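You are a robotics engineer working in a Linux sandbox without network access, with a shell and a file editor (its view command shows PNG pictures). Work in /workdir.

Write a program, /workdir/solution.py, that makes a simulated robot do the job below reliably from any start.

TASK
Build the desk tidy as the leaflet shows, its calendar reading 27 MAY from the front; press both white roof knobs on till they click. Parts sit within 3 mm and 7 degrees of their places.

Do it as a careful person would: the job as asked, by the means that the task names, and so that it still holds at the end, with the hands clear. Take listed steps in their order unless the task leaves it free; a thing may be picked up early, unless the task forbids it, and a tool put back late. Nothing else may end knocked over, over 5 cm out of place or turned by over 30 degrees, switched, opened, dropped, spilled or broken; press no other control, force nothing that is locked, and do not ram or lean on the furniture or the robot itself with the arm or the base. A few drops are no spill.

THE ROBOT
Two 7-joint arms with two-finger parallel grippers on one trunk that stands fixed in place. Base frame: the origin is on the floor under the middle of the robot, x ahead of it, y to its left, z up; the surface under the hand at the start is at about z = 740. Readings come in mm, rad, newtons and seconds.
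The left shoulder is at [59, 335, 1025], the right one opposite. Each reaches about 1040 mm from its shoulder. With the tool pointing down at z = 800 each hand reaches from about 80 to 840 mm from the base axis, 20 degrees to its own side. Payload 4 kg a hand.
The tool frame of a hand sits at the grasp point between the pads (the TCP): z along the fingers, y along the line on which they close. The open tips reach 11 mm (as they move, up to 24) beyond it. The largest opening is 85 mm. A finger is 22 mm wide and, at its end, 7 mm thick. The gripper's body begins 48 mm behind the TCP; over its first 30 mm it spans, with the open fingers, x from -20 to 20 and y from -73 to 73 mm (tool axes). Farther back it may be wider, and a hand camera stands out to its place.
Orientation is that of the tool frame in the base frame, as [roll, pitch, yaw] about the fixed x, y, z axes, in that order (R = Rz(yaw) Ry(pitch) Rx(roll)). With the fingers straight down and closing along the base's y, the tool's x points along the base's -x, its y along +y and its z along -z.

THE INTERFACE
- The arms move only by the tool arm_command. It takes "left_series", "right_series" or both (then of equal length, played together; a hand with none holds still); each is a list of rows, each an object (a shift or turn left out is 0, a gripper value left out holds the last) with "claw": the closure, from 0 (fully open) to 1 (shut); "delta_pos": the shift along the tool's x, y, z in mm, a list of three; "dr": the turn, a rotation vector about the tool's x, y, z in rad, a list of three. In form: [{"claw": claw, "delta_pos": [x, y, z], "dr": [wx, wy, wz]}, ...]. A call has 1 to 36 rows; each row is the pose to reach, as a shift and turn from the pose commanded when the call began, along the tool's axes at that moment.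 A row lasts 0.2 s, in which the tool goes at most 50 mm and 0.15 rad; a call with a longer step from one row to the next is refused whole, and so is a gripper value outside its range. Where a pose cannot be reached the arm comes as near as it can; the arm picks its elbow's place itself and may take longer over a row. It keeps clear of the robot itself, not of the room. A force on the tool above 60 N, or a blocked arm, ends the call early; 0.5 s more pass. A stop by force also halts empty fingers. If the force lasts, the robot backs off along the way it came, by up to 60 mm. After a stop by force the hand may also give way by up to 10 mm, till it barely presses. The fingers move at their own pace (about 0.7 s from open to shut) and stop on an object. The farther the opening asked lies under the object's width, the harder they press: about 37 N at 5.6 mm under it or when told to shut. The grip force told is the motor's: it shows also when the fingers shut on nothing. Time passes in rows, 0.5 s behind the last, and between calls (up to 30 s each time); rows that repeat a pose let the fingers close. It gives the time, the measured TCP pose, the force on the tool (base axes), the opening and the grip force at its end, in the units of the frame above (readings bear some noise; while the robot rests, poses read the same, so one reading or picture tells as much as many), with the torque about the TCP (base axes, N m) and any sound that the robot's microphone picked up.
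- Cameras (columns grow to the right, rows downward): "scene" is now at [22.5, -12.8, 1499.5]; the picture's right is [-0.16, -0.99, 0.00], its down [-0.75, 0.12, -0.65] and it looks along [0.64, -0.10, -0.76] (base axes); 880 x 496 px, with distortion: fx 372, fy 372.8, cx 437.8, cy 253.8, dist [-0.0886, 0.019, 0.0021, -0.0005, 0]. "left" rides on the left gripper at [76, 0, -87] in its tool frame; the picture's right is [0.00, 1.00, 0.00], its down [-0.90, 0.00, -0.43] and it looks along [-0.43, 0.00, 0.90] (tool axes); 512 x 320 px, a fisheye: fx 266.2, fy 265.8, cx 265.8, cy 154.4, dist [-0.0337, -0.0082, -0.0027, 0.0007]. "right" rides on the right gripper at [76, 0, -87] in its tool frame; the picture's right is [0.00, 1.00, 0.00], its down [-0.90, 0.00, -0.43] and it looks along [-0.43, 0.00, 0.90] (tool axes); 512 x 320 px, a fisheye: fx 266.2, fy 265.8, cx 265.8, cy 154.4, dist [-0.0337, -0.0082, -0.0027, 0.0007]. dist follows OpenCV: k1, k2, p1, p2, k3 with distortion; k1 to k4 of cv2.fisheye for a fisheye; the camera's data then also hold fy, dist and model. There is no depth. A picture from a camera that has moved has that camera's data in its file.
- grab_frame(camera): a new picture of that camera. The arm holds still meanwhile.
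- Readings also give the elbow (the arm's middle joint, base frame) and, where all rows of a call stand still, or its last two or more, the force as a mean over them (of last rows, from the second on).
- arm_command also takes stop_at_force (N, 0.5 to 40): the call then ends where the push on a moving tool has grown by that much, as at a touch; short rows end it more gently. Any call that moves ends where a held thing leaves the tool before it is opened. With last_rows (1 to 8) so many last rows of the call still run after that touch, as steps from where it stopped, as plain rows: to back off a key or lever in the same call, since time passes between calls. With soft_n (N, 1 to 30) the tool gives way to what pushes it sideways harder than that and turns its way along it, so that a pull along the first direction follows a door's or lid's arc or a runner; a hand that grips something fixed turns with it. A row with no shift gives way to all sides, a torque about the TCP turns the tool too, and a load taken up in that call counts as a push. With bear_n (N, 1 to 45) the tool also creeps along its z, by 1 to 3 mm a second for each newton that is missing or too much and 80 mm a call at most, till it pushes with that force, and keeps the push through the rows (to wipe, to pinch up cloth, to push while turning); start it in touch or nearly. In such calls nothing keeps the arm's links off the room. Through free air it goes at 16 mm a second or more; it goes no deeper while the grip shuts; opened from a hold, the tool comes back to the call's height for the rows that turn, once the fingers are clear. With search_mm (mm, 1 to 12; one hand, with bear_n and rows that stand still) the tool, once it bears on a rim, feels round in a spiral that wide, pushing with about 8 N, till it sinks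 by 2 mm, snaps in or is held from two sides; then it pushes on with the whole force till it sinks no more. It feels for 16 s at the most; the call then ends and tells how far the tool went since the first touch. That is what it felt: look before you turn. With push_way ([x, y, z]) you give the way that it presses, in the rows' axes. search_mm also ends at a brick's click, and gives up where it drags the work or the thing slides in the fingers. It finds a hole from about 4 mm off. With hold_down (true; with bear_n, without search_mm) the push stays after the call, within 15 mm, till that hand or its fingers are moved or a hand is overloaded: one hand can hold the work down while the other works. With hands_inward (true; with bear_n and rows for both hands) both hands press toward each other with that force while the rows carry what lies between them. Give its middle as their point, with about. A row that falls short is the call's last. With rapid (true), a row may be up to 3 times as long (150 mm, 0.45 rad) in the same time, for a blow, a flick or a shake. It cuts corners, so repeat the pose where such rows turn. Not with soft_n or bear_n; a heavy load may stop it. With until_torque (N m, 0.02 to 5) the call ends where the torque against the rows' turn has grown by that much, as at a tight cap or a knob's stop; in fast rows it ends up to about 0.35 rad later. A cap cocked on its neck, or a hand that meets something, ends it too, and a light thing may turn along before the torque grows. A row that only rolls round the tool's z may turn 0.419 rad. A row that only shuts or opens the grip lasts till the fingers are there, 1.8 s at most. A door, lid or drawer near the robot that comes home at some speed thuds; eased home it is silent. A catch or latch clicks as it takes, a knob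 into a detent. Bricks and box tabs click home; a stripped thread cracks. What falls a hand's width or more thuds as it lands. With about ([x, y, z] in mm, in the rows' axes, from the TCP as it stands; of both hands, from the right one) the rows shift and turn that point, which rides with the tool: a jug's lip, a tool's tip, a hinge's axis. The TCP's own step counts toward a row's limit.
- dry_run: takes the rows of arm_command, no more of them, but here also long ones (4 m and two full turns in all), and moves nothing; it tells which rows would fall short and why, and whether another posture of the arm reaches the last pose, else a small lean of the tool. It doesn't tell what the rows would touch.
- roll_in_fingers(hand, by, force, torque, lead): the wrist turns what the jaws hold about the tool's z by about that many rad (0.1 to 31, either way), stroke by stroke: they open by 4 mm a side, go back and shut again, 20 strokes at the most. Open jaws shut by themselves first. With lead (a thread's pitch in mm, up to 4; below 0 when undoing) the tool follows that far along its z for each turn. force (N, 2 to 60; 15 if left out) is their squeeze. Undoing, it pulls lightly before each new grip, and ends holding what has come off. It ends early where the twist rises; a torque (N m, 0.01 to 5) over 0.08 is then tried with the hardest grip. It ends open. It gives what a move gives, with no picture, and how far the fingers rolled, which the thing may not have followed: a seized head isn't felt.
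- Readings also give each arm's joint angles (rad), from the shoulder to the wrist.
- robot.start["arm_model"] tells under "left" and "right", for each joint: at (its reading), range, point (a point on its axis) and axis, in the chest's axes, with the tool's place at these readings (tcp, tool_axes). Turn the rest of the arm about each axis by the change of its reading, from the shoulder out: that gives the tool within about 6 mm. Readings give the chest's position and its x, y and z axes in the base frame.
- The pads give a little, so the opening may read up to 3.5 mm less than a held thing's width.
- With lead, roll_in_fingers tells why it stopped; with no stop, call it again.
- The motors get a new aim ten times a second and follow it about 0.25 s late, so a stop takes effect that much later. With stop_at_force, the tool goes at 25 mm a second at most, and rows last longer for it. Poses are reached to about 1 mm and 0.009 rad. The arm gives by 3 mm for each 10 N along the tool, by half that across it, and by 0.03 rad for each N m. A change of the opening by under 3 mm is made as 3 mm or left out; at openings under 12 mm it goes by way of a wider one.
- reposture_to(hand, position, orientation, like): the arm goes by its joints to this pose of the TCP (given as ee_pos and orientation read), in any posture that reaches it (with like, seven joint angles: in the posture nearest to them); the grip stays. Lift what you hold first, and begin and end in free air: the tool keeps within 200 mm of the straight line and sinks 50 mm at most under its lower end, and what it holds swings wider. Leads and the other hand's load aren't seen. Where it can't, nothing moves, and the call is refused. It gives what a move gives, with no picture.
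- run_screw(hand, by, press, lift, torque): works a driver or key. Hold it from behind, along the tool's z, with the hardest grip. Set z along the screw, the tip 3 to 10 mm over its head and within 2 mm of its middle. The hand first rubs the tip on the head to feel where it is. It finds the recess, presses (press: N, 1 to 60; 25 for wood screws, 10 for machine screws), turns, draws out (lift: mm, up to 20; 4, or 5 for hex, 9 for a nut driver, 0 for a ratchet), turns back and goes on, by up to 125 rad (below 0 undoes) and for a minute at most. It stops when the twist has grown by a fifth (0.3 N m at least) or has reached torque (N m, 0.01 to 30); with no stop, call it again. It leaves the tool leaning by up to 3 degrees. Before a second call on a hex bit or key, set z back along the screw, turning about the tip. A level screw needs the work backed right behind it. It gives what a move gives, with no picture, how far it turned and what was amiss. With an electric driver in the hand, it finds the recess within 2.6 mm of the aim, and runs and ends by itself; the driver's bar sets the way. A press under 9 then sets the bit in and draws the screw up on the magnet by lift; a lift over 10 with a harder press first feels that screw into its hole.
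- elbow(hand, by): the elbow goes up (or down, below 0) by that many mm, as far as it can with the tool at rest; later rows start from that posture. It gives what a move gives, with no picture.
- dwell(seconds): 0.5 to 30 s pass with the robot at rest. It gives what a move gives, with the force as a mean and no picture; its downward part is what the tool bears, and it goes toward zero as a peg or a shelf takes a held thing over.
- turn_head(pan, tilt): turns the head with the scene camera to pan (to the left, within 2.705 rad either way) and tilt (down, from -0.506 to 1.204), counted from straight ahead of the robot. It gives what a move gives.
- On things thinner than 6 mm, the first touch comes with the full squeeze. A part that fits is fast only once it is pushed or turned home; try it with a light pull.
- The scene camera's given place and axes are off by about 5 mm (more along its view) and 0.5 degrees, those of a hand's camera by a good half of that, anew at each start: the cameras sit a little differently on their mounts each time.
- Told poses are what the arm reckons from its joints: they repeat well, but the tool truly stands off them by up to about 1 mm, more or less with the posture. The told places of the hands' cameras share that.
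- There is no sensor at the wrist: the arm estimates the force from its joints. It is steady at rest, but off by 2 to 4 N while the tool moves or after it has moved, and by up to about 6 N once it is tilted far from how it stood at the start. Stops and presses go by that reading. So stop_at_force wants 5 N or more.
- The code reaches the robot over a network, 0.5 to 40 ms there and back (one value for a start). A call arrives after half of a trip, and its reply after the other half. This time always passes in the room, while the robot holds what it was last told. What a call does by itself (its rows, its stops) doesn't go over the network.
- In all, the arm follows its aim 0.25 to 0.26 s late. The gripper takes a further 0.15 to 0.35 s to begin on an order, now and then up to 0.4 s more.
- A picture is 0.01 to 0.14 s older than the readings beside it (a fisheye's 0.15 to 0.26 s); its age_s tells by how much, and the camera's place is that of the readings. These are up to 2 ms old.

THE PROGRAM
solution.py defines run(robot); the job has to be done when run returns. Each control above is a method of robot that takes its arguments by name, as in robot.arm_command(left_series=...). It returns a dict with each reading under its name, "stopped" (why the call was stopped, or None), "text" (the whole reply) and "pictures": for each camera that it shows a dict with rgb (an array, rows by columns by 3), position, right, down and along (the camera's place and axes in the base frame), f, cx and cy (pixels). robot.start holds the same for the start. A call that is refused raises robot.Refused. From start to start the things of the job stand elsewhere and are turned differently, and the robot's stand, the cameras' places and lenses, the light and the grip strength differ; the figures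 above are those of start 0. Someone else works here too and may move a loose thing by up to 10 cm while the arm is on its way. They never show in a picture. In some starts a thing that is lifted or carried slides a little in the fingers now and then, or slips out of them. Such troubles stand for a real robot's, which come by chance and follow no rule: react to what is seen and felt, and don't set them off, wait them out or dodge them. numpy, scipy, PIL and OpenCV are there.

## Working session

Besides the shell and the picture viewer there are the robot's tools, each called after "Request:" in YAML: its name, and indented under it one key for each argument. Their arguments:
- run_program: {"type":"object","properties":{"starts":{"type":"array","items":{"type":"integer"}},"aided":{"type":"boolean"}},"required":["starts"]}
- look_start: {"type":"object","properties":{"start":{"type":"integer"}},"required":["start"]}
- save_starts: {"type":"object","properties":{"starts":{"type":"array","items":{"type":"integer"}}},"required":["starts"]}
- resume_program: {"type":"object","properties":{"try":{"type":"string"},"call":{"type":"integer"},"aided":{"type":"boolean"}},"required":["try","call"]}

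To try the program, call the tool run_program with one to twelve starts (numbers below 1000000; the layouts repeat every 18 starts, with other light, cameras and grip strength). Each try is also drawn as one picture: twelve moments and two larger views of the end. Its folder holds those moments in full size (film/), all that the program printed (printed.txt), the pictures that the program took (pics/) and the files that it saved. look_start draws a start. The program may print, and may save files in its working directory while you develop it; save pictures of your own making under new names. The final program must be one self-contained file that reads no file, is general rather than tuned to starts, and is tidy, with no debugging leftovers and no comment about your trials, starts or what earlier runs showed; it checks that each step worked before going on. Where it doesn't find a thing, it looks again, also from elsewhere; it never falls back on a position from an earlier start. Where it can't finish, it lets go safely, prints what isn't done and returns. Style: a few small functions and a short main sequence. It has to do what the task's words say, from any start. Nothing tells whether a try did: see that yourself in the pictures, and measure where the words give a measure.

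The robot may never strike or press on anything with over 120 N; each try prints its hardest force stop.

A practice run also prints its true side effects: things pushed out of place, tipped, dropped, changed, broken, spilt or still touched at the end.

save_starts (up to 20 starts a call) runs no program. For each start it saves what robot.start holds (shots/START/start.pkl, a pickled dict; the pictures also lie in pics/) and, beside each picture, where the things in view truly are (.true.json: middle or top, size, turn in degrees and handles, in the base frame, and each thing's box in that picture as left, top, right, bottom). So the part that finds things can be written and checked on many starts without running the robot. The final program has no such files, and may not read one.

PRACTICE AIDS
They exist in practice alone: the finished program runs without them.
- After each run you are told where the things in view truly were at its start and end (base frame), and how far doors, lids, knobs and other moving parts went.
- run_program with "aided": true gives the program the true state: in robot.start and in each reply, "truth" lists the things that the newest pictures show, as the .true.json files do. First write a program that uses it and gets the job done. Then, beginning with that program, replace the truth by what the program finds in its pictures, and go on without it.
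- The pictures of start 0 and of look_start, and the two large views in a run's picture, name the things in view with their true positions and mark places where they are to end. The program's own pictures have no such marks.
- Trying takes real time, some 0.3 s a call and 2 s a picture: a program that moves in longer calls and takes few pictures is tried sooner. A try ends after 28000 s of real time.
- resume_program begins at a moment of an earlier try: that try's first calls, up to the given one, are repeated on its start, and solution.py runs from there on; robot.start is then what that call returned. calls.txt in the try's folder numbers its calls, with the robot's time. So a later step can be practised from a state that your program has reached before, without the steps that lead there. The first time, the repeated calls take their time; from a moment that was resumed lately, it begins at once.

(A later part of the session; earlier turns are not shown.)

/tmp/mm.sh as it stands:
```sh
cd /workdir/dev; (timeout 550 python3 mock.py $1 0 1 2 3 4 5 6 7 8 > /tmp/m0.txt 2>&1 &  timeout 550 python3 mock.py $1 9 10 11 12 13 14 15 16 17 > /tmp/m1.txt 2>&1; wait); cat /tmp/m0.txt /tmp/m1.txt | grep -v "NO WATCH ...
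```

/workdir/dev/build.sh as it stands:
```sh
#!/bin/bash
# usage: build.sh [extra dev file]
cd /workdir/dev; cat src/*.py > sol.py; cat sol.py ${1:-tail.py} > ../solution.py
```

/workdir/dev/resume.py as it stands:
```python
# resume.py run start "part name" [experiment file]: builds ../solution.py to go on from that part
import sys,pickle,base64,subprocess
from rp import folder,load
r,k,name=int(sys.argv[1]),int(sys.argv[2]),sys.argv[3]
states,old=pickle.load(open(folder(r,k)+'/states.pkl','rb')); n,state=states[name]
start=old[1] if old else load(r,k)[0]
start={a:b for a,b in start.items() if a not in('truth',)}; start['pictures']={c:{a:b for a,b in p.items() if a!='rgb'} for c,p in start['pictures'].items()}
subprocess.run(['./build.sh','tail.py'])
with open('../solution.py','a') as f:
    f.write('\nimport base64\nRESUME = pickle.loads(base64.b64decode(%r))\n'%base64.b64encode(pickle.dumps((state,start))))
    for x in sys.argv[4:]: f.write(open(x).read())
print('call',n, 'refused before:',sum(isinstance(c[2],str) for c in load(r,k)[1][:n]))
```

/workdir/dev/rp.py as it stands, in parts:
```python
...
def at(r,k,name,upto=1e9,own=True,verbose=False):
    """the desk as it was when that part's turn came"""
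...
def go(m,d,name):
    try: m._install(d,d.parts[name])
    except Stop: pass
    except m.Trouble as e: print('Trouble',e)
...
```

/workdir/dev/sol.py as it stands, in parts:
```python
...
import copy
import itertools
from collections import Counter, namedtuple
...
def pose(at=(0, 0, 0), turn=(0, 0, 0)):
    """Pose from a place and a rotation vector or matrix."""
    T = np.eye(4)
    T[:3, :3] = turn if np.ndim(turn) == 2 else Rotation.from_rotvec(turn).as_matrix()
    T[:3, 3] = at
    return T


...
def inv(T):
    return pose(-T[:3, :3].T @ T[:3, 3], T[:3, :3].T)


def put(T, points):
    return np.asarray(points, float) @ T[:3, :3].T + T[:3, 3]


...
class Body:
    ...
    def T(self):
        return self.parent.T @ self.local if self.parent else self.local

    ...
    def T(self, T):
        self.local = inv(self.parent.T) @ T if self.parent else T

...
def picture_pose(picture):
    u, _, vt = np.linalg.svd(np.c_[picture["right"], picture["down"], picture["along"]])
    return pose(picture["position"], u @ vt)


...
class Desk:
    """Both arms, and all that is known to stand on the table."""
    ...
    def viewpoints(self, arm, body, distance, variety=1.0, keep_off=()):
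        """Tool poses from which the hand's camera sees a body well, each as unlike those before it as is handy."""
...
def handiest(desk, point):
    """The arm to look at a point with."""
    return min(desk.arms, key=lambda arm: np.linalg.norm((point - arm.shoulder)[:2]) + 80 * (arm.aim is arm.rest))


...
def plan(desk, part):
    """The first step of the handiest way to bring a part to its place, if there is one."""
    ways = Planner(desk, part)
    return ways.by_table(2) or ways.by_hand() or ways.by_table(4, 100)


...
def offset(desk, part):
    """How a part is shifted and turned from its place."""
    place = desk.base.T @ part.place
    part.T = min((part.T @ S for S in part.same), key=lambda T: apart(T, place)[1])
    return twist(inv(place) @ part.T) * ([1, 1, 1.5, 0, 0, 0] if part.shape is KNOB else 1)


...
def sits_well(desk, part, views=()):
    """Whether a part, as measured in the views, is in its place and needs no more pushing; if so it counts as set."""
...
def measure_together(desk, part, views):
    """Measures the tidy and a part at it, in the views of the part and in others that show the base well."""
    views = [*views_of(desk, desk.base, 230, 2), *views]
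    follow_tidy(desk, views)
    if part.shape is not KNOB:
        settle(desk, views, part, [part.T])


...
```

Request:
resume_program:
  try: "032_start515"
  call: 95

```text
start 515: the program ran to its end; ended at 465 s after 159 calls; force stops 0; side effects: none; picture: runs/033_start515/film.png
truly, at the start (base frame, mm): desk tidy base middle [449.0, 39.0, 746.0], turned 11.0 degrees; tidy back wall middle [725.0, -15.0, 783.0], turned -91.0 degrees; tall inner wall middle [601.0, 304.0, 798.0], turned -110.0 degrees; tall inner wall middle [558.0, 185.0, 798.0], turned -110.0 degrees; end wall middle [632.0, 390.0, 783.0], turned -110.0 degrees; end wall middle [587.0, 265.0, 783.0], turned -110.0 degrees; front panel middle [534.0, 392.0, 779.0], turned 70.0 degrees; front panel middle [501.0, 297.0, 779.0], turned -110.0 degrees; pen divider middle [572.0, 224.0, 779.0], turned -110.0 degrees; pen divider middle [617.0, 348.0, 779.0], turned -110.0 degrees; little drawer middle [887.0, -513.0, 752.0], turned -25.0 degrees; calendar shelf middle [664.0, -470.0, 761.0], turned -8.0 degrees; green month bar middle [362.0, -221.0, 746.0], turned 81.0 degrees; blue month bar middle [576.0, -78.0, 746.0], turned 2.0 degrees; white month bar middle [639.0, -265.0, 752.0], turned -168.0 degrees; pink date cube middle [479.0, -432.0, 758.0], turned 133.0 degrees
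truly, at the end (base frame, mm): desk tidy base middle [436.0, 17.0, 746.0], turned -89.0 degrees; tidy back wall middle [460.0, 18.0, 784.0], turned 91.0 degrees; tall inner wall middle [435.0, 55.0, 799.0], turned -89.0 degrees; tall inner wall middle [558.0, 185.0, 798.0], turned -110.0 degrees; end wall middle [632.0, 390.0, 783.0], turned -110.0 degrees; end wall middle [587.0, 265.0, 783.0], turned -110.0 degrees; front panel middle [534.0, 392.0, 779.0], turned 70.0 degrees; front panel middle [501.0, 297.0, 779.0], turned -110.0 degrees; pen divider middle [572.0, 224.0, 779.0], turned -110.0 degrees; pen divider middle [617.0, 348.0, 779.0], turned -110.0 degrees; little drawer middle [887.0, -513.0, 752.0], turned -25.0 degrees; calendar shelf middle [664.0, -470.0, 761.0], turned -8.0 degrees; green month bar middle [362.0, -221.0, 746.0], turned 81.0 degrees; blue month bar middle [576.0, -78.0, 746.0], turned 2.0 degrees; white month bar middle [639.0, -265.0, 752.0], turned -168.0 degrees; pink date cube middle [479.0, -432.0, 758.0], turned 133.0 degrees
```

```bash
cd /workdir/dev; cut -c1-120 ../runs/033_start515/log.txt | head -40; cat > x6.py <<'E'

STOP_AFTER = "right front panel"
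E
python resume.py 32 601 "right front panel" x6.py
```

```text
1@205 ===== back wall
6@210 promise 0.08 [460.88 -51.3  746.  ]
9@215 promise 0.05 [460.88 -51.3  746.  ]
12@221 promise 0.11 [334.88  -6.3  746.  ]
15@227 locate 0.00
18@233 promise 0.05 [334.88  -6.3  746.  ]
22@240 locate 2.23
25@246 locate 2.30
28@260 locate 2.04
28@260 settle back wall 0.69 0.49 0.82 [451.    25.85 756.88] [0.01 1.   0.01]
28@260 handover 0.55 [370.96 418.98 888.08]
28@260 plan back wall right slack 0.00 w 6 final True tilts [15. 15.]
28@260 plan back wall left slack 0.00 w 70.00 final False tilts [20. 20.]
31@273 settle back wall 0.69 0.51 0.82 [451.14  25.21 756.17] [0.   1.   0.02]
34@281 grip 70.00 69.90
44@303 held [0.68 0.8  0.8 ] 0.89 [-0.52 -0.57 -0.15 -0.59  0.11  0.05]
49@309 held [0.63 0.74 0.12] 0.95 [ 0.41  0.43  0.22 -0.21 -0.08 -0.2 ]
52@316 grip 6 5.90
64@334 tidy 0.87 [0.9] [449.07  40.4  752.72] 10.33
68@346 tidy 0.86 [0.9] [448.98  40.37 752.77] 10.33
70@347 held [0.62 0.69 0.69] 0.94 [-1.25  0.21  0.15  0.48 -0.01 -0.23]
72@352 lower (0,0) 7.92 [-0.4 -1.5  1.5] stopped in row 13 (right hand): the force on the tool changed by as much as was
74@352 tidy 0.91 [0.9] [448.99  40.37 752.85] 10.34
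76@354 held [0.67 0.73 0.73] 0.98 [ 0.74 -0.18 -0.09  0.18 -0.06  0.1 ]
78@357 lower (0,0) 8.11 [-1.1 -0.9  1.2] stopped in row 6 (right hand): the force on the tool changed by as much as was 
80@358 tidy 0.90 [0.9] [448.98  40.38 753.1 ] 10.34
82@359 held [0.72 0.73 0.73] 0.98 [ 0.  0. -0. -0. -0.  0.]
84@362 lower (0.80,0.00) 7.97 [-0.5 -1.3  1.4] stopped in row 6 (right hand): the force on the tool changed by as much a
86@363 tidy 0.92 [0.9] [448.98  40.28 753.11] 10.34
88@364 held [0.73 0.73 0.73] 0.98 [-0.  0. -0. -0. -0.  0.]
90@367 lower (0.00,0.80) 8.08 [ 0.4 -1.4  1.5] stopped in row 6 (right hand): the force on the tool changed by as much a
92@368 tidy 0.89 [0.9] [448.98  40.18 753.08] 10.33
94@369 held [0.72 0.74 0.74] 0.98 [-0.  0. -0. -0. -0.  0.]
96@372 lower (-0.80,0.00) -0.44 [ 0.1 -0.4  2.9] None
102@378 tidy 0.90 [0.9] [448.71  40.43 752.68] 10.29
104@379 SITS back wall 0.83 [ 0.01 -0.11 -0.38 -0.09 -0.03  0.04]
104@379 drag 11 gaps [41, 34, 44, 29] [436.71  16.43 270.29]
104@379 dragging left 13 13 -25.78
109@394 grip 6 5.90
118@406 tidy 0.90 [1.  0.8] [436.24  17.35 752.4 ] -89.24
call 324 refused before: 0
```

Request:
resume_program:
  try: "032_start601"
  call: 324

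```text
start 601: the program ran to its end; ended at 636 s after 41 calls; force stops 0; side effects: none; picture: runs/034_start601/film.png
truly, at the start (base frame, mm): desk tidy base middle [479.0, 92.0, 746.0], turned -177.0 degrees; tidy back wall middle [687.0, 47.0, 783.0], turned -93.0 degrees; tall inner wall middle [593.0, 407.0, 798.0], turned -64.0 degrees; tall inner wall middle [648.0, 293.0, 798.0], turned -64.0 degrees; end wall middle [553.0, 488.0, 783.0], turned -64.0 degrees; end wall middle [611.0, 370.0, 783.0], turned -64.0 degrees; front panel middle [484.0, 420.0, 779.0], turned 116.0 degrees; front panel middle [528.0, 330.0, 779.0], turned -64.0 degrees; pen divider middle [630.0, 330.0, 779.0], turned -64.0 degrees; pen divider middle [573.0, 449.0, 779.0], turned -64.0 degrees; little drawer middle [567.0, -213.0, 758.0], turned -82.0 degrees; calendar shelf middle [513.0, -37.0, 757.0], turned -161.0 degrees; green month bar middle [501.0, -469.0, 746.0], turned 113.0 degrees; blue month bar middle [531.0, -137.0, 752.0], turned -1.0 degrees; white month bar middle [725.0, -264.0, 749.0], turned -4.0 degrees; pink date cube middle [416.0, -337.0, 761.0], turned 34.0 degrees
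truly, at the end (base frame, mm): desk tidy base middle [407.0, 68.0, 746.0], turned -98.0 degrees; tidy back wall middle [431.0, 65.0, 784.0], turned -98.0 degrees; tall inner wall middle [411.0, 106.0, 799.0], turned -98.0 degrees; tall inner wall middle [401.0, 31.0, 799.0], turned -98.0 degrees; end wall middle [422.0, 176.0, 784.0], turned -99.0 degrees; end wall middle [391.0, -39.0, 784.0], turned -98.0 degrees; front panel middle [393.0, 152.0, 788.0], turned 81.0 degrees; front panel middle [370.0, -8.0, 788.0], turned -98.0 degrees; pen divider middle [630.0, 330.0, 779.0], turned -64.0 degrees; pen divider middle [573.0, 449.0, 779.0], turned -64.0 degrees; little drawer middle [567.0, -213.0, 758.0], turned -82.0 degrees; calendar shelf middle [513.0, -37.0, 757.0], turned -161.0 degrees; green month bar middle [501.0, -469.0, 746.0], turned 113.0 degrees; blue month bar middle [531.0, -137.0, 752.0], turned -1.0 degrees; white month bar middle [725.0, -264.0, 749.0], turned -4.0 degrees; pink date cube middle [416.0, -337.0, 761.0], turned 34.0 degrees
```

```bash
cd /workdir/dev; ./build.sh; cut -c1-120 ../runs/034_start601/log.txt | head -14; cat > t68.py <<'E'
from rp import *
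import time
seed=int(sys.argv[1]); limit=float(sys.argv[2]); rng=np.random.default_rng(seed); t0=time.time(); n=0; bad=0
while time.time()-t0<limit:
    k=int(rng.choice([519,600,602,603,604,605,606,607,608,609])); name=rng.choice(['left tall wall','right tall wall','left end wall','right end wall','left front panel','right front panel','left divider','right divider','flower','back wall'])
    m,R,d=at(32,k,name,own=False)
    p=d.parts[name]
    thin=m.Y if p.shape.size[0]<7 else m.X
    foot=m.Z*(p.shape.lo[2]+4); a=rng.choice([-.16,-.1,.1,.16])*(.6 if name=='back wall' else 1)
    p.T=p.T@m.pose(foot,thin*a)@m.pose(-foot)
    s=m.plan(d,p); n+=1
    if not s or not s.final: bad+=1; print(k,name,a,p.racked,s and (s.final,bool(s.then)),flush=True)
print('cases',n,'bad',bad)
E
(timeout 200 python t68.py 1 90 > /tmp/h1.txt 2>&1 & timeout 200 python t68.py 2 90 > /tmp/h2.txt 2>&1; wait); cat /tmp/h1.txt /tmp/h2.txt
```

```text
1@580 ===== right front panel
8@591 settle right front panel 0.87 0.80 0.94 [531.1  332.8  779.08] [ 0.   -0.16  0.99]
8@591 plan right front panel left slack 0.00 w 6 final True tilts [0. 0.]
11@596 settle right front panel 0.83 0.75 0.94 [530.95 332.62 779.79] [-0.   -0.14  0.99]
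14@601 grip 6 6.00
24@611 tidy 0.78 [0.7 0.8 0.9 0.7 0.5 0.9 0.8] [407.45  69.06 751.85] -98.17
28@618 tidy 0.78 [0.6 0.8 0.9 0.8 0.6 0.9 0.9] [407.26  69.14 751.68] -98.20
30@619 held [0.55 0.78 0.78] 0.92 [ 0.46  1.44  0.62  0.03 -0.07  0.28]
33@630 lower (0,0) 1.34 [-3.   2.5  7.6] None
39@635 tidy 0.82 [0.7 0.8 0.9 0.9 1.  0.8 1. ] [407.31  69.3  752.39] -98.35
41@636 SITS right front panel 0.65 [ 0.93  0.84 -0.47  0.48  0.32  0.23]
41@636 TROUBLE dev stop
41@636 END real 77.25
cases 387 bad 0
cases 390 bad 0
```

```bash
cd /workdir/dev; cat > t69.py <<'E'
from rp import *
for k,upto in ((604,102),(515,80)):
    m,R,d=at(32,k,'back wall',own=False,upto=upto)
    V=[]; old=m.Desk.look
    def look(s,a):
        v=old(s,a); V.append((R.i,v)); return v
    m.Desk.look=look
    go(m,d,'back wall')
    print(k,R.i,R.next[0],R.next[1].get('hand'),np.round(R.next[1].get('position',0)),[f for f in R.frames][:8],[i for i,v in V])
    p=d.parts['back wall']; views=R.frames['attempt']['views']
    for T in list(__import__('itertools').islice(d.viewpoints(m.handiest(d,d.base.middle),d.base,230,1.5),2)):
        print('  eye in base frame',m.put(m.inv(d.base.T),(T@d.arms[0].mount)[:3,3]).round())
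    m.views_of=lambda *a:[V[-4][1]]
    m.NOTE=lambda *w: print('  ',*map(m._fmt,w))
    m.measure_together(d,p,views); print(m.offset(d,p),m.sits_well(d,p,views))
E
python t69.py; sh /tmp/mm.sh MISHAP | tail -22
```

```text
604 102 reposture_to left [404.  64. 862.] ['jump', 'travel', 'reaches', 'looks_at', 'views_of', 'measure_together', 'attempt', '<lambda>'] [38, 41, 44, 52, 55, 59, 61, 65, 67, 71, 73, 77, 79, 83, 85, 93, 95, 99, 102]
  eye in base frame [123.  18. 187.]
  eye in base frame [  -5. -125.  187.]
   tidy 0.83 [0.8] [360.54  63.67 752.99] 11.97
   settle back wall 0.82 0.72 0.98 [355.79  86.71 783.15] [-0. -0.  1.]
[ 0.09 -0.61 -0.75 -0.   -0.01 -0.  ] True
515 80 reposture_to left [484.  53. 864.] ['jump', 'travel', 'reaches', 'looks_at', 'views_of', 'measure_together', 'attempt', '<lambda>'] [38, 41, 44, 54, 57, 61, 63, 71, 73, 77, 80]
  eye in base frame [124.  21. 186.]
  eye in base frame [ -43. -117.  187.]
   tidy 0.72 [0.7] [449.26  39.74 752.77] 10.46
   tidy 0.72 [0.7] [449.26  39.74 752.77] 10.46
   tidy 0.56 [0.6] [455.77  40.93 753.06] 10.48
   tidy 0.58 [0.6] [442.89  38.54 752.66] 10.46
   tidy 0.40 [0.4] [447.69  47.8  752.94] 10.48
   tidy 0.55 [0.6] [451.08  30.63 753.04] 10.03
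   tidy 0.71 [0.7] [449.21  39.75 752.8 ] 10.44
   settle back wall 0.79 0.73 0.98 [444.07  63.21 783.9 ] [ 0.   -0.01  1.  ]
[-0.67 -0.35  0.27 -0.    0.   -0.  ] True
7 OK sim 1212 calls 665
8 OK sim 1292 calls 687
9 OK sim 1250 calls 694
10 OK sim 1230 calls 672
11 OK sim 1274 calls 699
   MISHAP there is no way to grip it as it lies
roof: there is no way to grip it as it lies
12 OK sim 1295 calls 711
   NO WATCHER cream cube
   MISHAP there is no way to grip it as it lies
roof: there is no way to grip it as it lies
13 OK sim 1347 calls 708
   MISHAP there is no way to grip it as it lies
right knob: there is no way to grip it as it lies
14 OK sim 1272 calls 690
15 OK sim 1340 calls 712
   MISHAP there is no way to grip it as it lies
roof: there is no way to grip it as it lies
16 OK sim 1353 calls 705
   MISHAP there is no way to grip it as it lies
roof: there is no way to grip it as it lies
17 OK sim 1325 calls 703
```

```bash
cd /workdir/dev; grep -c " OK " /tmp/m0.txt /tmp/m1.txt; grep -h "FAIL\|UNREACH\|Error" /tmp/m0.txt /tmp/m1.txt | head; cp -r src src_035; cat strip.py; python strip.py /workdir/solution.py; cd /workdir; wc -l solution.py; awk 'length>120' solution.py | wc -l; grep -n "NOTE\|open(\|pickle\|truth\|#" solution.py | cut -c1-150; python -m pyflakes solution.py 2>&1 | head
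```

```text
/tmp/m0.txt:9
/tmp/m1.txt:9
# writes the final program: the sources less the NOTE lines
import ast,glob,re,sys
s=''.join(open(f).read() for f in sorted(glob.glob('/workdir/dev/src/*.py')))
s=s.replace('def NOTE(*words):\n    pass\n\n\n','')
s=re.sub(r'(?m)^ *NOTE\(.*\)\n','',s)
assert 'NOTE' not in s; ast.parse(s)
open(sys.argv[1],'w').write(s.rstrip('\n')+'\n')
2476 solution.py
0
33:# ---------------------------------------------------------------- poses
102:# ---------------------------------------------------------------- shapes
328:# ---------------------------------------------------------------- the kit
329:# A part's frame lies as in the finished tidy: x to the right seen from the front, y to the back, z up.
387:# Printed marks as bitmaps: digits of 16 x 24 dots a mm apart, words of 48 x 12 dots 2/3 mm apart.
549:# How the flat parts come packed in their rack.
556:# ---------------------------------------------------------------- seeing
558:# Each colour as log(r / g) and log(b / g) off grey, and its least and greatest brightness over the table's.
968:# ---------------------------------------------------------------- the arms
1123:# ---------------------------------------------------------------- the desk: what is where, and moving about
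1322:# ---------------------------------------------------------------- finding things
1686:# ---------------------------------------------------------------- planning
1688:# The part is taken at one pose and left at another: in its place (final), with the other hand (then), or on the table.
1946:# ---------------------------------------------------------------- handling
1948:# The shifts by which a part that meets a rim is tried again, and the opening at which the fingers roll a knob.
python3.13: No module named pyflakes
```

Request:
run_program:
  starts: [610,611,612,613,614,615,616,617,618,619,620,621]

```text
start 610: the program ran to its end; ended at 513 s after 174 calls; force stops 0; side effects: none; picture: runs/035_start610/film.png
truly, at the start (base frame, mm): desk tidy base middle [452.0, 224.0, 746.0], turned 59.0 degrees; tidy back wall middle [792.0, 81.0, 783.0], turned -86.0 degrees; tall inner wall middle [735.0, 416.0, 798.0], turned -76.0 degrees; tall inner wall middle [766.0, 293.0, 798.0], turned -76.0 degrees; end wall middle [712.0, 504.0, 783.0], turned -76.0 degrees; end wall middle [745.0, 376.0, 783.0], turned -76.0 degrees; front panel middle [631.0, 451.0, 779.0], turned 104.0 degrees; front panel middle [656.0, 354.0, 779.0], turned -76.0 degrees; pen divider middle [756.0, 333.0, 779.0], turned -76.0 degrees; pen divider middle [723.0, 461.0, 779.0], turned -76.0 degrees; little drawer middle [678.0, -252.0, 758.0], turned 28.0 degrees; calendar shelf middle [478.0, -206.0, 757.0], turned 10.0 degrees; green month bar middle [598.0, -103.0, 752.0], turned 167.0 degrees; blue month bar middle [592.0, 79.0, 746.0], turned 96.0 degrees; white month bar middle [893.0, -235.0, 746.0], turned 150.0 degrees; pink date cube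 middle [816.0, -282.0, 764.0], turned 77.0 degrees
truly, at the end (base frame, mm): desk tidy base middle [452.0, 224.0, 746.0], turned 59.0 degrees; tidy back wall middle [792.0, 81.0, 783.0], turned -86.0 degrees; tall inner wall middle [735.0, 416.0, 798.0], turned -76.0 degrees; tall inner wall middle [766.0, 293.0, 798.0], turned -76.0 degrees; end wall middle [712.0, 504.0, 783.0], turned -76.0 degrees; end wall middle [745.0, 376.0, 783.0], turned -76.0 degrees; front panel middle [631.0, 451.0, 779.0], turned 104.0 degrees; front panel middle [656.0, 354.0, 779.0], turned -76.0 degrees; pen divider middle [756.0, 333.0, 779.0], turned -76.0 degrees; pen divider middle [723.0, 461.0, 779.0], turned -76.0 degrees; little drawer middle [678.0, -252.0, 758.0], turned 28.0 degrees; calendar shelf middle [478.0, -206.0, 757.0], turned 10.0 degrees; green month bar middle [598.0, -103.0, 752.0], turned 167.0 degrees; blue month bar middle [592.0, 79.0, 746.0], turned 96.0 degrees; white month bar middle [893.0, -235.0, 746.0], turned 150.0 degrees; pink date cube middle [816.0, -282.0, 764.0], turned 77.0 degrees
Stopped: the kit is not to be found
Not done: back wall, left tall wall, right tall wall, left end wall, right end wall, left front panel, right front panel, left divider, right divider, drawer, shelf, green bar, blue bar, white bar, pink cube, cream cube, roof, left knob, right knob, flower

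start 611: the program ran to its end; ended at 1609 s after 1014 calls; force stops 0; side effects: none; picture: runs/035_start611/film.png
truly, at the start (base frame, mm): desk tidy base middle [560.0, -65.0, 746.0], turned 167.0 degrees; tidy back wall middle [783.0, 0.0, 783.0], turned -87.0 degrees; tall inner wall middle [642.0, 312.0, 798.0], turned -100.0 degrees; tall inner wall middle [620.0, 187.0, 798.0], turned -100.0 degrees; end wall middle [659.0, 401.0, 783.0], turned -100.0 degrees; end wall middle [635.0, 271.0, 783.0], turned -100.0 degrees; front panel middle [563.0, 387.0, 779.0], turned 80.0 degrees; front panel middle [545.0, 289.0, 779.0], turned -100.0 degrees; pen divider middle [627.0, 228.0, 779.0], turned -100.0 degrees; pen divider middle [651.0, 358.0, 779.0], turned -100.0 degrees; little drawer middle [824.0, -485.0, 752.0], turned -95.0 degrees; calendar shelf middle [746.0, -364.0, 763.0], turned 31.0 degrees; green month bar middle [575.0, 110.0, 746.0], turned -18.0 degrees; blue month bar middle [433.0, -277.0, 746.0], turned 100.0 degrees; white month bar middle [979.0, -279.0, 746.0], turned -39.0 degrees; pink date cube middle [621.0, -294.0, 764.0], turned 104.0 degrees
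truly, at the end (base frame, mm): desk tidy base middle [452.0, -6.0, 746.0], turned -93.0 degrees; tidy back wall middle [476.0, -7.0, 784.0], turned 87.0 degrees; tall inner wall middle [453.0, 32.0, 799.0], turned -93.0 degrees; tall inner wall middle [450.0, -43.0, 799.0], turned -93.0 degrees; end wall middle [457.0, 103.0, 784.0], turned -93.0 degrees; end wall middle [446.0, -114.0, 784.0], turned -92.0 degrees; front panel middle [431.0, 76.0, 788.0], turned 87.0 degrees; front panel middle [423.0, -85.0, 788.0], turned -93.0 degrees; pen divider middle [448.0, -80.0, 788.0], turned -92.0 degrees; pen divider middle [455.0, 69.0, 788.0], turned -93.0 degrees; little drawer middle [437.0, -5.0, 765.0], turned -93.0 degrees; calendar shelf middle [444.0, -5.0, 796.0], turned -93.0 degrees; white month bar middle [422.0, -4.0, 791.0], turned -93.0 degrees; pink date cube middle [433.0, 15.0, 815.0], turned -93.0 degrees; cream date cube middle [433.0, -24.0, 815.0], turned -93.0 degrees; tidy roof middle [443.0, -5.0, 840.0], turned -93.0 degrees
roof: there is no way to grip it as it lies

start 612: the program ran to its end; ended at 1520 s after 975 calls; force stops 0; side effects: none; picture: runs/035_start612/film.png
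truly, at the start (base frame, mm): desk tidy base middle [582.0, -36.0, 746.0], turned 154.0 degrees; tidy back wall middle [788.0, -48.0, 783.0], turned -88.0 degrees; tall inner wall middle [735.0, 291.0, 798.0], turned -78.0 degrees; tall inner wall middle [762.0, 167.0, 798.0], turned -78.0 degrees; end wall middle [716.0, 380.0, 783.0], turned -78.0 degrees; end wall middle [744.0, 251.0, 783.0], turned -78.0 degrees; front panel middle [632.0, 330.0, 779.0], turned 102.0 degrees; front panel middle [654.0, 232.0, 779.0], turned -78.0 degrees; pen divider middle [753.0, 208.0, 779.0], turned -78.0 degrees; pen divider middle [725.0, 337.0, 779.0], turned -78.0 degrees; little drawer middle [474.0, -411.0, 752.0], turned 178.0 degrees; calendar shelf middle [436.0, -309.0, 757.0], turned 172.0 degrees; green month bar middle [495.0, -209.0, 746.0], turned -139.0 degrees; blue month bar middle [776.0, -400.0, 752.0], turned -6.0 degrees; white month bar middle [749.0, -456.0, 752.0], turned -179.0 degrees; pink date cube middle [616.0, -178.0, 758.0], turned -104.0 degrees
truly, at the end (base frame, mm): desk tidy base middle [485.0, 13.0, 746.0], turned -96.0 degrees; tidy back wall middle [509.0, 11.0, 784.0], turned -96.0 degrees; tall inner wall middle [488.0, 51.0, 799.0], turned -96.0 degrees; tall inner wall middle [480.0, -24.0, 799.0], turned -96.0 degrees; end wall middle [495.0, 121.0, 784.0], turned -96.0 degrees; end wall middle [473.0, -95.0, 784.0], turned -96.0 degrees; front panel middle [468.0, 97.0, 788.0], turned 84.0 degrees; front panel middle [451.0, -64.0, 788.0], turned -96.0 degrees; pen divider middle [476.0, -60.0, 788.0], turned 84.0 degrees; pen divider middle [492.0, 88.0, 788.0], turned -96.0 degrees; little drawer middle [470.0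, 15.0, 765.0], turned -96.0 degrees; calendar shelf middle [476.0, 15.0, 796.0], turned -96.0 degrees; white month bar middle [455.0, 17.0, 791.0], turned -96.0 degrees; pink date cube middle [468.0, 34.0, 815.0], turned -96.0 degrees; cream date cube middle [464.0, -3.0, 815.0], turned -96.0 degrees; tidy roof middle [476.0, 14.0, 840.0], turned -96.0 degrees
left divider: it slipped out of the fingers
green bar: it is not as it was
roof: there is no way to grip it as it lies

start 613: the program ran to its end; ended at 1571 s after 987 calls; force stops 0; side effects: none; picture: runs/035_start613/film.png
truly, at the start (base frame, mm): desk tidy base middle [472.0, -4.0, 746.0], turned 5.0 degrees; tidy back wall middle [668.0, -61.0, 783.0], turned -87.0 degrees; tall inner wall middle [602.0, 281.0, 798.0], turned -91.0 degrees; tall inner wall middle [599.0, 155.0, 798.0], turned -91.0 degrees; end wall middle [603.0, 372.0, 783.0], turned -91.0 degrees; end wall middle [601.0, 240.0, 783.0], turned -91.0 degrees; front panel middle [511.0, 343.0, 779.0], turned 89.0 degrees; front panel middle [509.0, 243.0, 779.0], turned -91.0 degrees; pen divider middle [600.0, 196.0, 779.0], turned -91.0 degrees; pen divider middle [602.0, 328.0, 779.0], turned -91.0 degrees; little drawer middle [752.0, -423.0, 756.0], turned -97.0 degrees; calendar shelf middle [323.0, -364.0, 757.0], turned -10.0 degrees; green month bar middle [544.0, -147.0, 746.0], turned 51.0 degrees; blue month bar middle [439.0, -180.0, 746.0], turned -75.0 degrees; white month bar middle [859.0, -223.0, 746.0], turned 101.0 degrees; pink date cube middle [655.0, -575.0, 758.0], turned -48.0 degrees
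truly, at the end (base frame, mm): desk tidy base middle [414.0, 20.0, 746.0], turned -84.0 degrees; tidy back wall middle [438.0, 23.0, 784.0], turned 96.0 degrees; tall inner wall middle [409.0, 58.0, 799.0], turned -84.0 degrees; tall inner wall middle [417.0, -17.0, 799.0], turned -84.0 degrees; end wall middle [402.0, 128.0, 784.0], turned -84.0 degrees; end wall middle [425.0, -88.0, 784.0], turned -84.0 degrees; front panel middle [380.0, 98.0, 788.0], turned 96.0 degrees; front panel middle [397.0, -63.0, 788.0], turned -84.0 degrees; pen divider middle [421.0, -54.0, 788.0], turned -84.0 degrees; pen divider middle [405.0, 94.0, 788.0], turned -84.0 degrees; little drawer middle [399.0, 19.0, 765.0], turned -85.0 degrees; calendar shelf middle [406.0, 19.0, 796.0], turned -84.0 degrees; white month bar middle [384.0, 17.0, 791.0], turned -84.0 degrees; pink date cube middle [392.0, 37.0, 815.0], turned -84.0 degrees; cream date cube middle [397.0, 0.0, 815.0], turned -84.0 degrees; tidy roof middle [404.0, 19.0, 840.0], turned -84.0 degrees
blue bar: it is not as it was

start 614: the program ran to its end; ended at 1515 s after 951 calls; force stops 0; side effects: none; picture: runs/035_start614/film.png
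truly, at the start (base frame, mm): desk tidy base middle [695.0, -43.0, 746.0], turned -89.0 degrees; tidy back wall middle [790.0, 13.0, 783.0], turned -91.0 degrees; tall inner wall middle [682.0, 284.0, 798.0], turned -93.0 degrees; tall inner wall middle [677.0, 157.0, 798.0], turned -93.0 degrees; end wall middle [686.0, 374.0, 783.0], turned -93.0 degrees; end wall middle [681.0, 242.0, 783.0], turned -93.0 degrees; front panel middle [593.0, 348.0, 779.0], turned 87.0 degrees; front panel middle [589.0, 248.0, 779.0], turned -93.0 degrees; pen divider middle [679.0, 199.0, 779.0], turned -93.0 degrees; pen divider middle [685.0, 330.0, 779.0], turned -93.0 degrees; little drawer middle [514.0, -97.0, 752.0], turned -12.0 degrees; calendar shelf middle [475.0, -279.0, 757.0], turned 91.0 degrees; green month bar middle [817.0, -557.0, 746.0], turned 126.0 degrees; blue month bar middle [458.0, 51.0, 746.0], turned -124.0 degrees; white month bar middle [518.0, -518.0, 746.0], turned -154.0 degrees; pink date cube middle [667.0, -332.0, 764.0], turned -174.0 degrees
truly, at the end (base frame, mm): desk tidy base middle [628.0, -31.0, 746.0], turned -89.0 degrees; tidy back wall middle [652.0, -31.0, 784.0], turned -89.0 degrees; tall inner wall middle [626.0, 7.0, 799.0], turned -90.0 degrees; tall inner wall middle [627.0, -68.0, 799.0], turned -90.0 degrees; end wall middle [626.0, 78.0, 784.0], turned -90.0 degrees; end wall middle [628.0, -139.0, 784.0], turned -90.0 degrees; front panel middle [601.0, 50.0, 788.0], turned 91.0 degrees; front panel middle [603.0, -111.0, 788.0], turned -89.0 degrees; pen divider middle [627.0, -105.0, 788.0], turned -89.0 degrees; pen divider middle [626.0, 44.0, 788.0], turned -90.0 degrees; little drawer middle [612.0,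 -31.0, 765.0], turned -89.0 degrees; calendar shelf middle [619.0, -31.0, 796.0], turned -90.0 degrees; white month bar middle [597.0, -31.0, 791.0], turned -90.0 degrees; pink date cube middle [608.0, -12.0, 815.0], turned -90.0 degrees; cream date cube middle [608.0, -49.0, 815.0], turned -90.0 degrees; tidy roof middle [618.0, -30.0, 840.0], turned -90.0 degrees
drawer: it slipped out of the fingers
roof: there is no way to grip it as it lies

start 615: the program ran to its end; ended at 1565 s after 961 calls; force stops 0; side effects: none; picture: runs/035_start615/film.png
truly, at the start (base frame, mm): desk tidy base middle [602.0, 74.0, 746.0], turned -90.0 degrees; tidy back wall middle [716.0, 79.0, 783.0], turned -95.0 degrees; tall inner wall middle [567.0, 413.0, 798.0], turned -81.0 degrees; tall inner wall middle [587.0, 288.0, 798.0], turned -81.0 degrees; end wall middle [552.0, 503.0, 783.0], turned -81.0 degrees; end wall middle [574.0, 372.0, 783.0], turned -81.0 degrees; front panel middle [466.0, 457.0, 779.0], turned 99.0 degrees; front panel middle [483.0, 359.0, 779.0], turned -81.0 degrees; pen divider middle [581.0, 329.0, 779.0], turned -81.0 degrees; pen divider middle [559.0, 459.0, 779.0], turned -81.0 degrees; little drawer middle [671.0, -153.0, 758.0], turned 175.0 degrees; calendar shelf middle [412.0, -374.0, 757.0], turned 108.0 degrees; green month bar middle [557.0, -419.0, 746.0], turned -64.0 degrees; blue month bar middle [429.0, 63.0, 746.0], turned -2.0 degrees; white month bar middle [328.0, -174.0, 746.0], turned 72.0 degrees; pink date cube middle [622.0, -324.0, 764.0], turned 151.0 degrees
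truly, at the end (base frame, mm): desk tidy base middle [543.0, 74.0, 746.0], turned -90.0 degrees; tidy back wall middle [568.0, 74.0, 784.0], turned -90.0 degrees; tall inner wall middle [542.0, 112.0, 799.0], turned -90.0 degrees; tall inner wall middle [543.0, 37.0, 799.0], turned -91.0 degrees; end wall middle [542.0, 183.0, 784.0], turned -90.0 degrees; end wall middle [543.0, -34.0, 784.0], turned -89.0 degrees; front panel middle [517.0, 155.0, 788.0], turned 90.0 degrees; front panel middle [518.0, -7.0, 788.0], turned -90.0 degrees; pen divider middle [543.0, 0.0, 788.0], turned -89.0 degrees; pen divider middle [542.0, 149.0, 788.0], turned -90.0 degrees; little drawer middle [528.0, 75.0, 765.0], turned -90.0 degrees; calendar shelf middle [535.0, 74.0, 796.0], turned -90.0 degrees; white month bar middle [513.0, 74.0, 791.0], turned -90.0 degrees; pink date cube middle [524.0, 93.0, 815.0], turned -90.0 degrees; cream date cube middle [524.0, 56.0, 815.0], turned -91.0 degrees; tidy roof middle [534.0, 75.0, 840.0], turned 90.0 degrees

start 616: the program ran to its end; ended at 1489 s after 968 calls; force stops 0; side effects: none; picture: runs/035_start616/film.png
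truly, at the start (base frame, mm): desk tidy base middle [624.0, 13.0, 746.0], turned -81.0 degrees; tidy back wall middle [786.0, 60.0, 783.0], turned -78.0 degrees; tall inner wall middle [745.0, 372.0, 798.0], turned -84.0 degrees; tall inner wall middle [759.0, 246.0, 798.0], turned -84.0 degrees; end wall middle [734.0, 462.0, 783.0], turned -84.0 degrees; end wall middle [749.0, 331.0, 783.0], turned -84.0 degrees; front panel middle [646.0, 421.0, 779.0], turned 96.0 degrees; front panel middle [658.0, 321.0, 779.0], turned -84.0 degrees; pen divider middle [754.0, 287.0, 779.0], turned -84.0 degrees; pen divider middle [739.0, 418.0, 779.0], turned -84.0 degrees; little drawer middle [458.0, 14.0, 752.0], turned -85.0 degrees; calendar shelf middle [860.0, -344.0, 761.0], turned 125.0 degrees; green month bar middle [720.0, -215.0, 752.0], turned -112.0 degrees; blue month bar middle [571.0, -247.0, 752.0], turned -152.0 degrees; white month bar middle [689.0, -387.0, 752.0], turned 116.0 degrees; pink date cube middle [777.0, -490.0, 758.0], turned -145.0 degrees
truly, at the end (base frame, mm): desk tidy base middle [578.0, 24.0, 746.0], turned -91.0 degrees; tidy back wall middle [602.0, 24.0, 784.0], turned -91.0 degrees; tall inner wall middle [578.0, 62.0, 799.0], turned -92.0 degrees; tall inner wall middle [576.0, -13.0, 799.0], turned -91.0 degrees; end wall middle [579.0, 133.0, 784.0], turned -92.0 degrees; end wall middle [574.0, -84.0, 784.0], turned -91.0 degrees; front panel middle [554.0, 106.0, 788.0], turned 89.0 degrees; front panel middle [550.0, -56.0, 788.0], turned -91.0 degrees; pen divider middle [575.0, -50.0, 788.0], turned -91.0 degrees; pen divider middle [579.0, 99.0, 788.0], turned -92.0 degrees; little drawer middle [563.0, 25.0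, 765.0], turned -91.0 degrees; calendar shelf middle [569.0, 25.0, 796.0], turned -91.0 degrees; white month bar middle [548.0, 25.0, 791.0], turned -91.0 degrees; pink date cube middle [559.0, 44.0, 815.0], turned -92.0 degrees; cream date cube middle [559.0, 6.0, 815.0], turned -92.0 degrees; tidy roof middle [568.0, 25.0, 840.0], turned -91.0 degrees
left divider: it slipped out of the fingers
roof: there is no way to grip it as it lies

start 617: the program ran to its end; ended at 1566 s after 992 calls; force stops 0; side effects: none; picture: runs/035_start617/film.png
truly, at the start (base frame, mm): desk tidy base middle [540.0, -95.0, 746.0], turned -130.0 degrees; tidy back wall middle [740.0, -86.0, 783.0], turned -88.0 degrees; tall inner wall middle [695.0, 256.0, 798.0], turned -81.0 degrees; tall inner wall middle [715.0, 131.0, 798.0], turned -81.0 degrees; end wall middle [680.0, 345.0, 783.0], turned -81.0 degrees; end wall middle [701.0, 215.0, 783.0], turned -81.0 degrees; front panel middle [594.0, 300.0, 779.0], turned 99.0 degrees; front panel middle [610.0, 201.0, 779.0], turned -81.0 degrees; pen divider middle [708.0, 172.0, 779.0], turned -81.0 degrees; pen divider middle [687.0, 302.0, 779.0], turned -81.0 degrees; little drawer middle [545.0, -582.0, 752.0], turned -173.0 degrees; calendar shelf middle [667.0, -615.0, 757.0], turned 6.0 degrees; green month bar middle [342.0, -507.0, 746.0], turned -85.0 degrees; blue month bar middle [872.0, -293.0, 746.0], turned 180.0 degrees; white month bar middle [870.0, -524.0, 746.0], turned -17.0 degrees; pink date cube middle [409.0, -395.0, 758.0], turned -95.0 degrees
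truly, at the end (base frame, mm): desk tidy base middle [483.0, 1.0, 746.0], turned -90.0 degrees; tidy back wall middle [507.0, 1.0, 784.0], turned 90.0 degrees; tall inner wall middle [482.0, 39.0, 799.0], turned -90.0 degrees; tall inner wall middle [482.0, -36.0, 799.0], turned -90.0 degrees; end wall middle [482.0, 110.0, 784.0], turned -90.0 degrees; end wall middle [482.0, -107.0, 784.0], turned -90.0 degrees; front panel middle [457.0, 82.0, 788.0], turned 90.0 degrees; front panel middle [458.0, -79.0, 788.0], turned -90.0 degrees; pen divider middle [482.0, -73.0, 788.0], turned -90.0 degrees; pen divider middle [482.0, 76.0, 788.0], turned -90.0 degrees; little drawer middle [468.0, 1.0, 765.0], turned -90.0 degrees; calendar shelf middle [474.0, 2.0, 796.0], turned -90.0 degrees; white month bar middle [453.0, 2.0, 791.0], turned -90.0 degrees; pink date cube middle [464.0, 20.0, 815.0], turned -90.0 degrees; cream date cube middle [464.0, -17.0, 815.0], turned -89.0 degrees; tidy roof middle [473.0, 1.0, 840.0], turned 90.0 degrees
blue bar: there is no way to grip it as it lies

start 618: the program ran to its end; ended at 1646 s after 991 calls; force stops 0; side effects: none; picture: runs/035_start618/film.png
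truly, at the start (base frame, mm): desk tidy base middle [576.0, -10.0, 746.0], turned -167.0 degrees; tidy back wall middle [822.0, 31.0, 783.0], turned -84.0 degrees; tall inner wall middle [720.0, 350.0, 798.0], turned -120.0 degrees; tall inner wall middle [657.0, 240.0, 798.0], turned -120.0 degrees; end wall middle [765.0, 428.0, 783.0], turned -120.0 degrees; end wall middle [700.0, 314.0, 783.0], turned -120.0 degrees; front panel middle [670.0, 448.0, 779.0], turned 60.0 degrees; front panel middle [620.0, 361.0, 779.0], turned -120.0 degrees; pen divider middle [678.0, 276.0, 779.0], turned -120.0 degrees; pen divider middle [743.0, 390.0, 779.0], turned -120.0 degrees; little drawer middle [953.0, -305.0, 752.0], turned 175.0 degrees; calendar shelf middle [831.0, -474.0, 757.0], turned 97.0 degrees; green month bar middle [487.0, -293.0, 746.0], turned -14.0 degrees; blue month bar middle [742.0, 7.0, 746.0], turned -94.0 degrees; white month bar middle [556.0, -471.0, 746.0], turned 170.0 degrees; pink date cube middle [664.0, -184.0, 764.0], turned 108.0 degrees
truly, at the end (base frame, mm): desk tidy base middle [481.0, 4.0, 746.0], turned -88.0 degrees; tidy back wall middle [505.0, 5.0, 784.0], turned 92.0 degrees; tall inner wall middle [478.0, 41.0, 799.0], turned -88.0 degrees; tall inner wall middle [481.0, -34.0, 799.0], turned -88.0 degrees; end wall middle [476.0, 112.0, 784.0], turned -88.0 degrees; end wall middle [483.0, -105.0, 784.0], turned -87.0 degrees; front panel middle [452.0, 84.0, 788.0], turned 92.0 degrees; front panel middle [457.0, -78.0, 788.0], turned -88.0 degrees; pen divider middle [482.0, -71.0, 788.0], turned -87.0 degrees; pen divider middle [477.0, 78.0, 788.0], turned 92.0 degrees; little drawer middle [465.0, 3.0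, 765.0], turned -88.0 degrees; calendar shelf middle [472.0, 3.0, 796.0], turned -88.0 degrees; white month bar middle [450.0, 3.0, 791.0], turned -88.0 degrees; pink date cube middle [460.0, 22.0, 815.0], turned -88.0 degrees; cream date cube middle [461.0, -15.0, 815.0], turned -88.0 degrees; tidy roof middle [471.0, 3.0, 840.0], turned 92.0 degrees
roof: there is no way to grip it as it lies

start 619: the program ran to its end; ended at 1454 s after 932 calls; force stops 0; side effects: none; picture: runs/035_start619/film.png
truly, at the start (base frame, mm): desk tidy base middle [479.0, 92.0, 746.0], turned -177.0 degrees; tidy back wall middle [687.0, 47.0, 783.0], turned -93.0 degrees; tall inner wall middle [593.0, 407.0, 798.0], turned -64.0 degrees; tall inner wall middle [649.0, 293.0, 798.0], turned -64.0 degrees; end wall middle [554.0, 488.0, 783.0], turned -64.0 degrees; end wall middle [611.0, 370.0, 783.0], turned -64.0 degrees; front panel middle [484.0, 420.0, 779.0], turned 116.0 degrees; front panel middle [528.0, 330.0, 779.0], turned -64.0 degrees; pen divider middle [630.0, 330.0, 779.0], turned -64.0 degrees; pen divider middle [573.0, 449.0, 779.0], turned -64.0 degrees; little drawer middle [567.0, -213.0, 758.0], turned -82.0 degrees; calendar shelf middle [513.0, -37.0, 757.0], turned -161.0 degrees; green month bar middle [500.0, -470.0, 746.0], turned 113.0 degrees; blue month bar middle [531.0, -137.0, 752.0], turned -1.0 degrees; white month bar middle [725.0, -264.0, 749.0], turned -4.0 degrees; pink date cube middle [416.0, -337.0, 761.0], turned 34.0 degrees
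truly, at the end (base frame, mm): desk tidy base middle [399.0, 57.0, 746.0], turned -98.0 degrees; tidy back wall middle [423.0, 53.0, 784.0], turned -98.0 degrees; tall inner wall middle [404.0, 94.0, 799.0], turned -98.0 degrees; tall inner wall middle [394.0, 19.0, 799.0], turned -98.0 degrees; end wall middle [413.0, 164.0, 784.0], turned -98.0 degrees; end wall middle [384.0, -51.0, 784.0], turned -97.0 degrees; front panel middle [385.0, 140.0, 788.0], turned 82.0 degrees; front panel middle [363.0, -20.0, 788.0], turned -98.0 degrees; pen divider middle [389.0, -17.0, 788.0], turned -97.0 degrees; pen divider middle [409.0, 131.0, 788.0], turned -98.0 degrees; little drawer middle [384.0, 59.0, 765.0], turned -98.0 degrees; calendar shelf middle [391.0, 58.0, 796.0], turned -98.0 degrees; white month bar middle [370.0, 61.0, 791.0], turned -98.0 degrees; pink date cube middle [382.0, 78.0, 815.0], turned -98.0 degrees; cream date cube middle [379.0, 41.0, 815.0], turned -99.0 degrees; tidy roof middle [390.0, 58.0, 840.0], turned -98.0 degrees
drawer: the fingers missed it

start 620: the program ran to its end; ended at 1788 s after 1072 calls; force stops 0; side effects: none; picture: runs/035_start620/film.png
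truly, at the start (base frame, mm): desk tidy base middle [472.0, 38.0, 746.0], turned -138.0 degrees; tidy back wall middle [728.0, 64.0, 783.0], turned -88.0 degrees; tall inner wall middle [572.0, 399.0, 798.0], turned -107.0 degrees; tall inner wall middle [535.0, 278.0, 798.0], turned -107.0 degrees; end wall middle [598.0, 485.0, 783.0], turned -107.0 degrees; end wall middle [560.0, 359.0, 783.0], turned -107.0 degrees; front panel middle [501.0, 483.0, 779.0], turned 73.0 degrees; front panel middle [472.0, 387.0, 779.0], turned -107.0 degrees; pen divider middle [547.0, 317.0, 779.0], turned -107.0 degrees; pen divider middle [586.0, 443.0, 779.0], turned -107.0 degrees; little drawer middle [627.0, -247.0, 758.0], turned -155.0 degrees; calendar shelf middle [498.0, -447.0, 757.0], turned -11.0 degrees; green month bar middle [745.0, -415.0, 746.0], turned 107.0 degrees; blue month bar middle [446.0, -255.0, 746.0], turned -55.0 degrees; white month bar middle [496.0, -327.0, 749.0], turned -156.0 degrees; pink date cube middle [564.0, -124.0, 764.0], turned 33.0 degrees
truly, at the end (base frame, mm): desk tidy base middle [448.0, 4.0, 746.0], turned -99.0 degrees; tidy back wall middle [472.0, 1.0, 784.0], turned 81.0 degrees; tall inner wall middle [453.0, 42.0, 799.0], turned -99.0 degrees; tall inner wall middle [442.0, -33.0, 799.0], turned -100.0 degrees; end wall middle [464.0, 112.0, 784.0], turned -99.0 degrees; end wall middle [431.0, -103.0, 784.0], turned -99.0 degrees; front panel middle [435.0, 89.0, 788.0], turned 81.0 degrees; front panel middle [411.0, -71.0, 788.0], turned -98.0 degrees; pen divider middle [436.0, -69.0, 788.0], turned -98.0 degrees; pen divider middle [459.0, 78.0, 788.0], turned -99.0 degrees; little drawer middle [434.0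, 7.0, 765.0], turned -99.0 degrees; calendar shelf middle [440.0, 6.0, 796.0], turned -99.0 degrees; white month bar middle [418.0, 9.0, 791.0], turned -99.0 degrees; pink date cube middle [432.0, 26.0, 815.0], turned -99.0 degrees; cream date cube middle [427.0, -10.0, 815.0], turned -100.0 degrees; tidy roof middle [439.0, 6.0, 840.0], turned 81.0 degrees
left divider: it slipped out of the fingers
blue bar: it slipped out of the fingers

start 621: the program ran to its end; ended at 1045 s after 618 calls; force stops 4, the hardest at 66 N; side effects: none; picture: runs/035_start621/film.png
truly, at the start (base frame, mm): desk tidy base middle [551.0, 13.0, 746.0], turned -90.0 degrees; tidy back wall middle [662.0, -5.0, 783.0], turned -96.0 degrees; tall inner wall middle [661.0, 347.0, 798.0], turned -86.0 degrees; tall inner wall middle [669.0, 221.0, 798.0], turned -86.0 degrees; end wall middle [655.0, 438.0, 783.0], turned -86.0 degrees; end wall middle [663.0, 306.0, 783.0], turned -86.0 degrees; front panel middle [565.0, 401.0, 779.0], turned 94.0 degrees; front panel middle [572.0, 301.0, 779.0], turned -86.0 degrees; pen divider middle [666.0, 262.0, 779.0], turned -86.0 degrees; pen divider middle [658.0, 394.0, 779.0], turned -86.0 degrees; little drawer middle [373.0, -62.0, 752.0], turned 46.0 degrees; calendar shelf middle [845.0, -239.0, 757.0], turned -82.0 degrees; green month bar middle [404.0, -191.0, 746.0], turned 153.0 degrees; blue month bar middle [429.0, 19.0, 746.0], turned -7.0 degrees; white month bar middle [553.0, -216.0, 752.0], turned 156.0 degrees; pink date cube middle [684.0, -477.0, 758.0], turned -95.0 degrees
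truly, at the end (base frame, mm): desk tidy base middle [542.0, 18.0, 746.0], turned -90.0 degrees; tidy back wall middle [366.0, -371.0, 779.0], turned -86.0 degrees; tall inner wall middle [339.0, -337.0, 794.0], turned -82.0 degrees; tall inner wall middle [344.0, -410.0, 794.0], turned -86.0 degrees; end wall middle [334.0, -265.0, 779.0], turned -85.0 degrees; end wall middle [664.0, 301.0, 784.0], turned -86.0 degrees; front panel middle [565.0, 401.0, 779.0], turned 94.0 degrees; front panel middle [572.0, 301.0, 779.0], turned -86.0 degrees; pen divider middle [666.0, 262.0, 779.0], turned -86.0 degrees; pen divider middle [658.0, 394.0, 779.0], turned -86.0 degrees; little drawer middle [373.0, -62.0, 752.0], turned 46.0 degrees; calendar shelf middle [845.0, -239.0, 757.0], turned -82.0 degrees; green month bar middle [404.0, -191.0, 746.0], turned 153.0 degrees; blue month bar middle [417.0, 20.0, 746.0], turned -5.0 degrees; white month bar middle [553.0, -216.0, 752.0], turned 156.0 degrees; pink date cube middle [684.0, -477.0, 758.0], turned -95.0 degrees
left tall wall: it slipped out of the fingers
left tall wall: it slipped out of the fingers
left end wall: it does not go in; trying again
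left end wall: the tidy is no longer where it was; trying again
left end wall: the tidy is no longer where it was
left end wall: the left arm was stopped
left end wall: the left arm was stopped
left end wall: it slipped out of the fingers
left end wall: the tidy is no longer where it was; trying again
left end wall: the tidy is no longer where it was; trying again
left end wall: the tidy is no longer where it was
left end wall: the left arm was stopped
left end wall: the tidy is no longer where it was; trying again
left end wall: the tidy is no longer where it was; trying again
left end wall: the tidy is no longer where it was
Stopped: the left end wall is not to be found
Not done: left end wall, right end wall, left front panel, right front panel, left divider, right divider, drawer, shelf, green bar, blue bar, white bar, pink cube, cream cube, roof, left knob, right knob, flower
```

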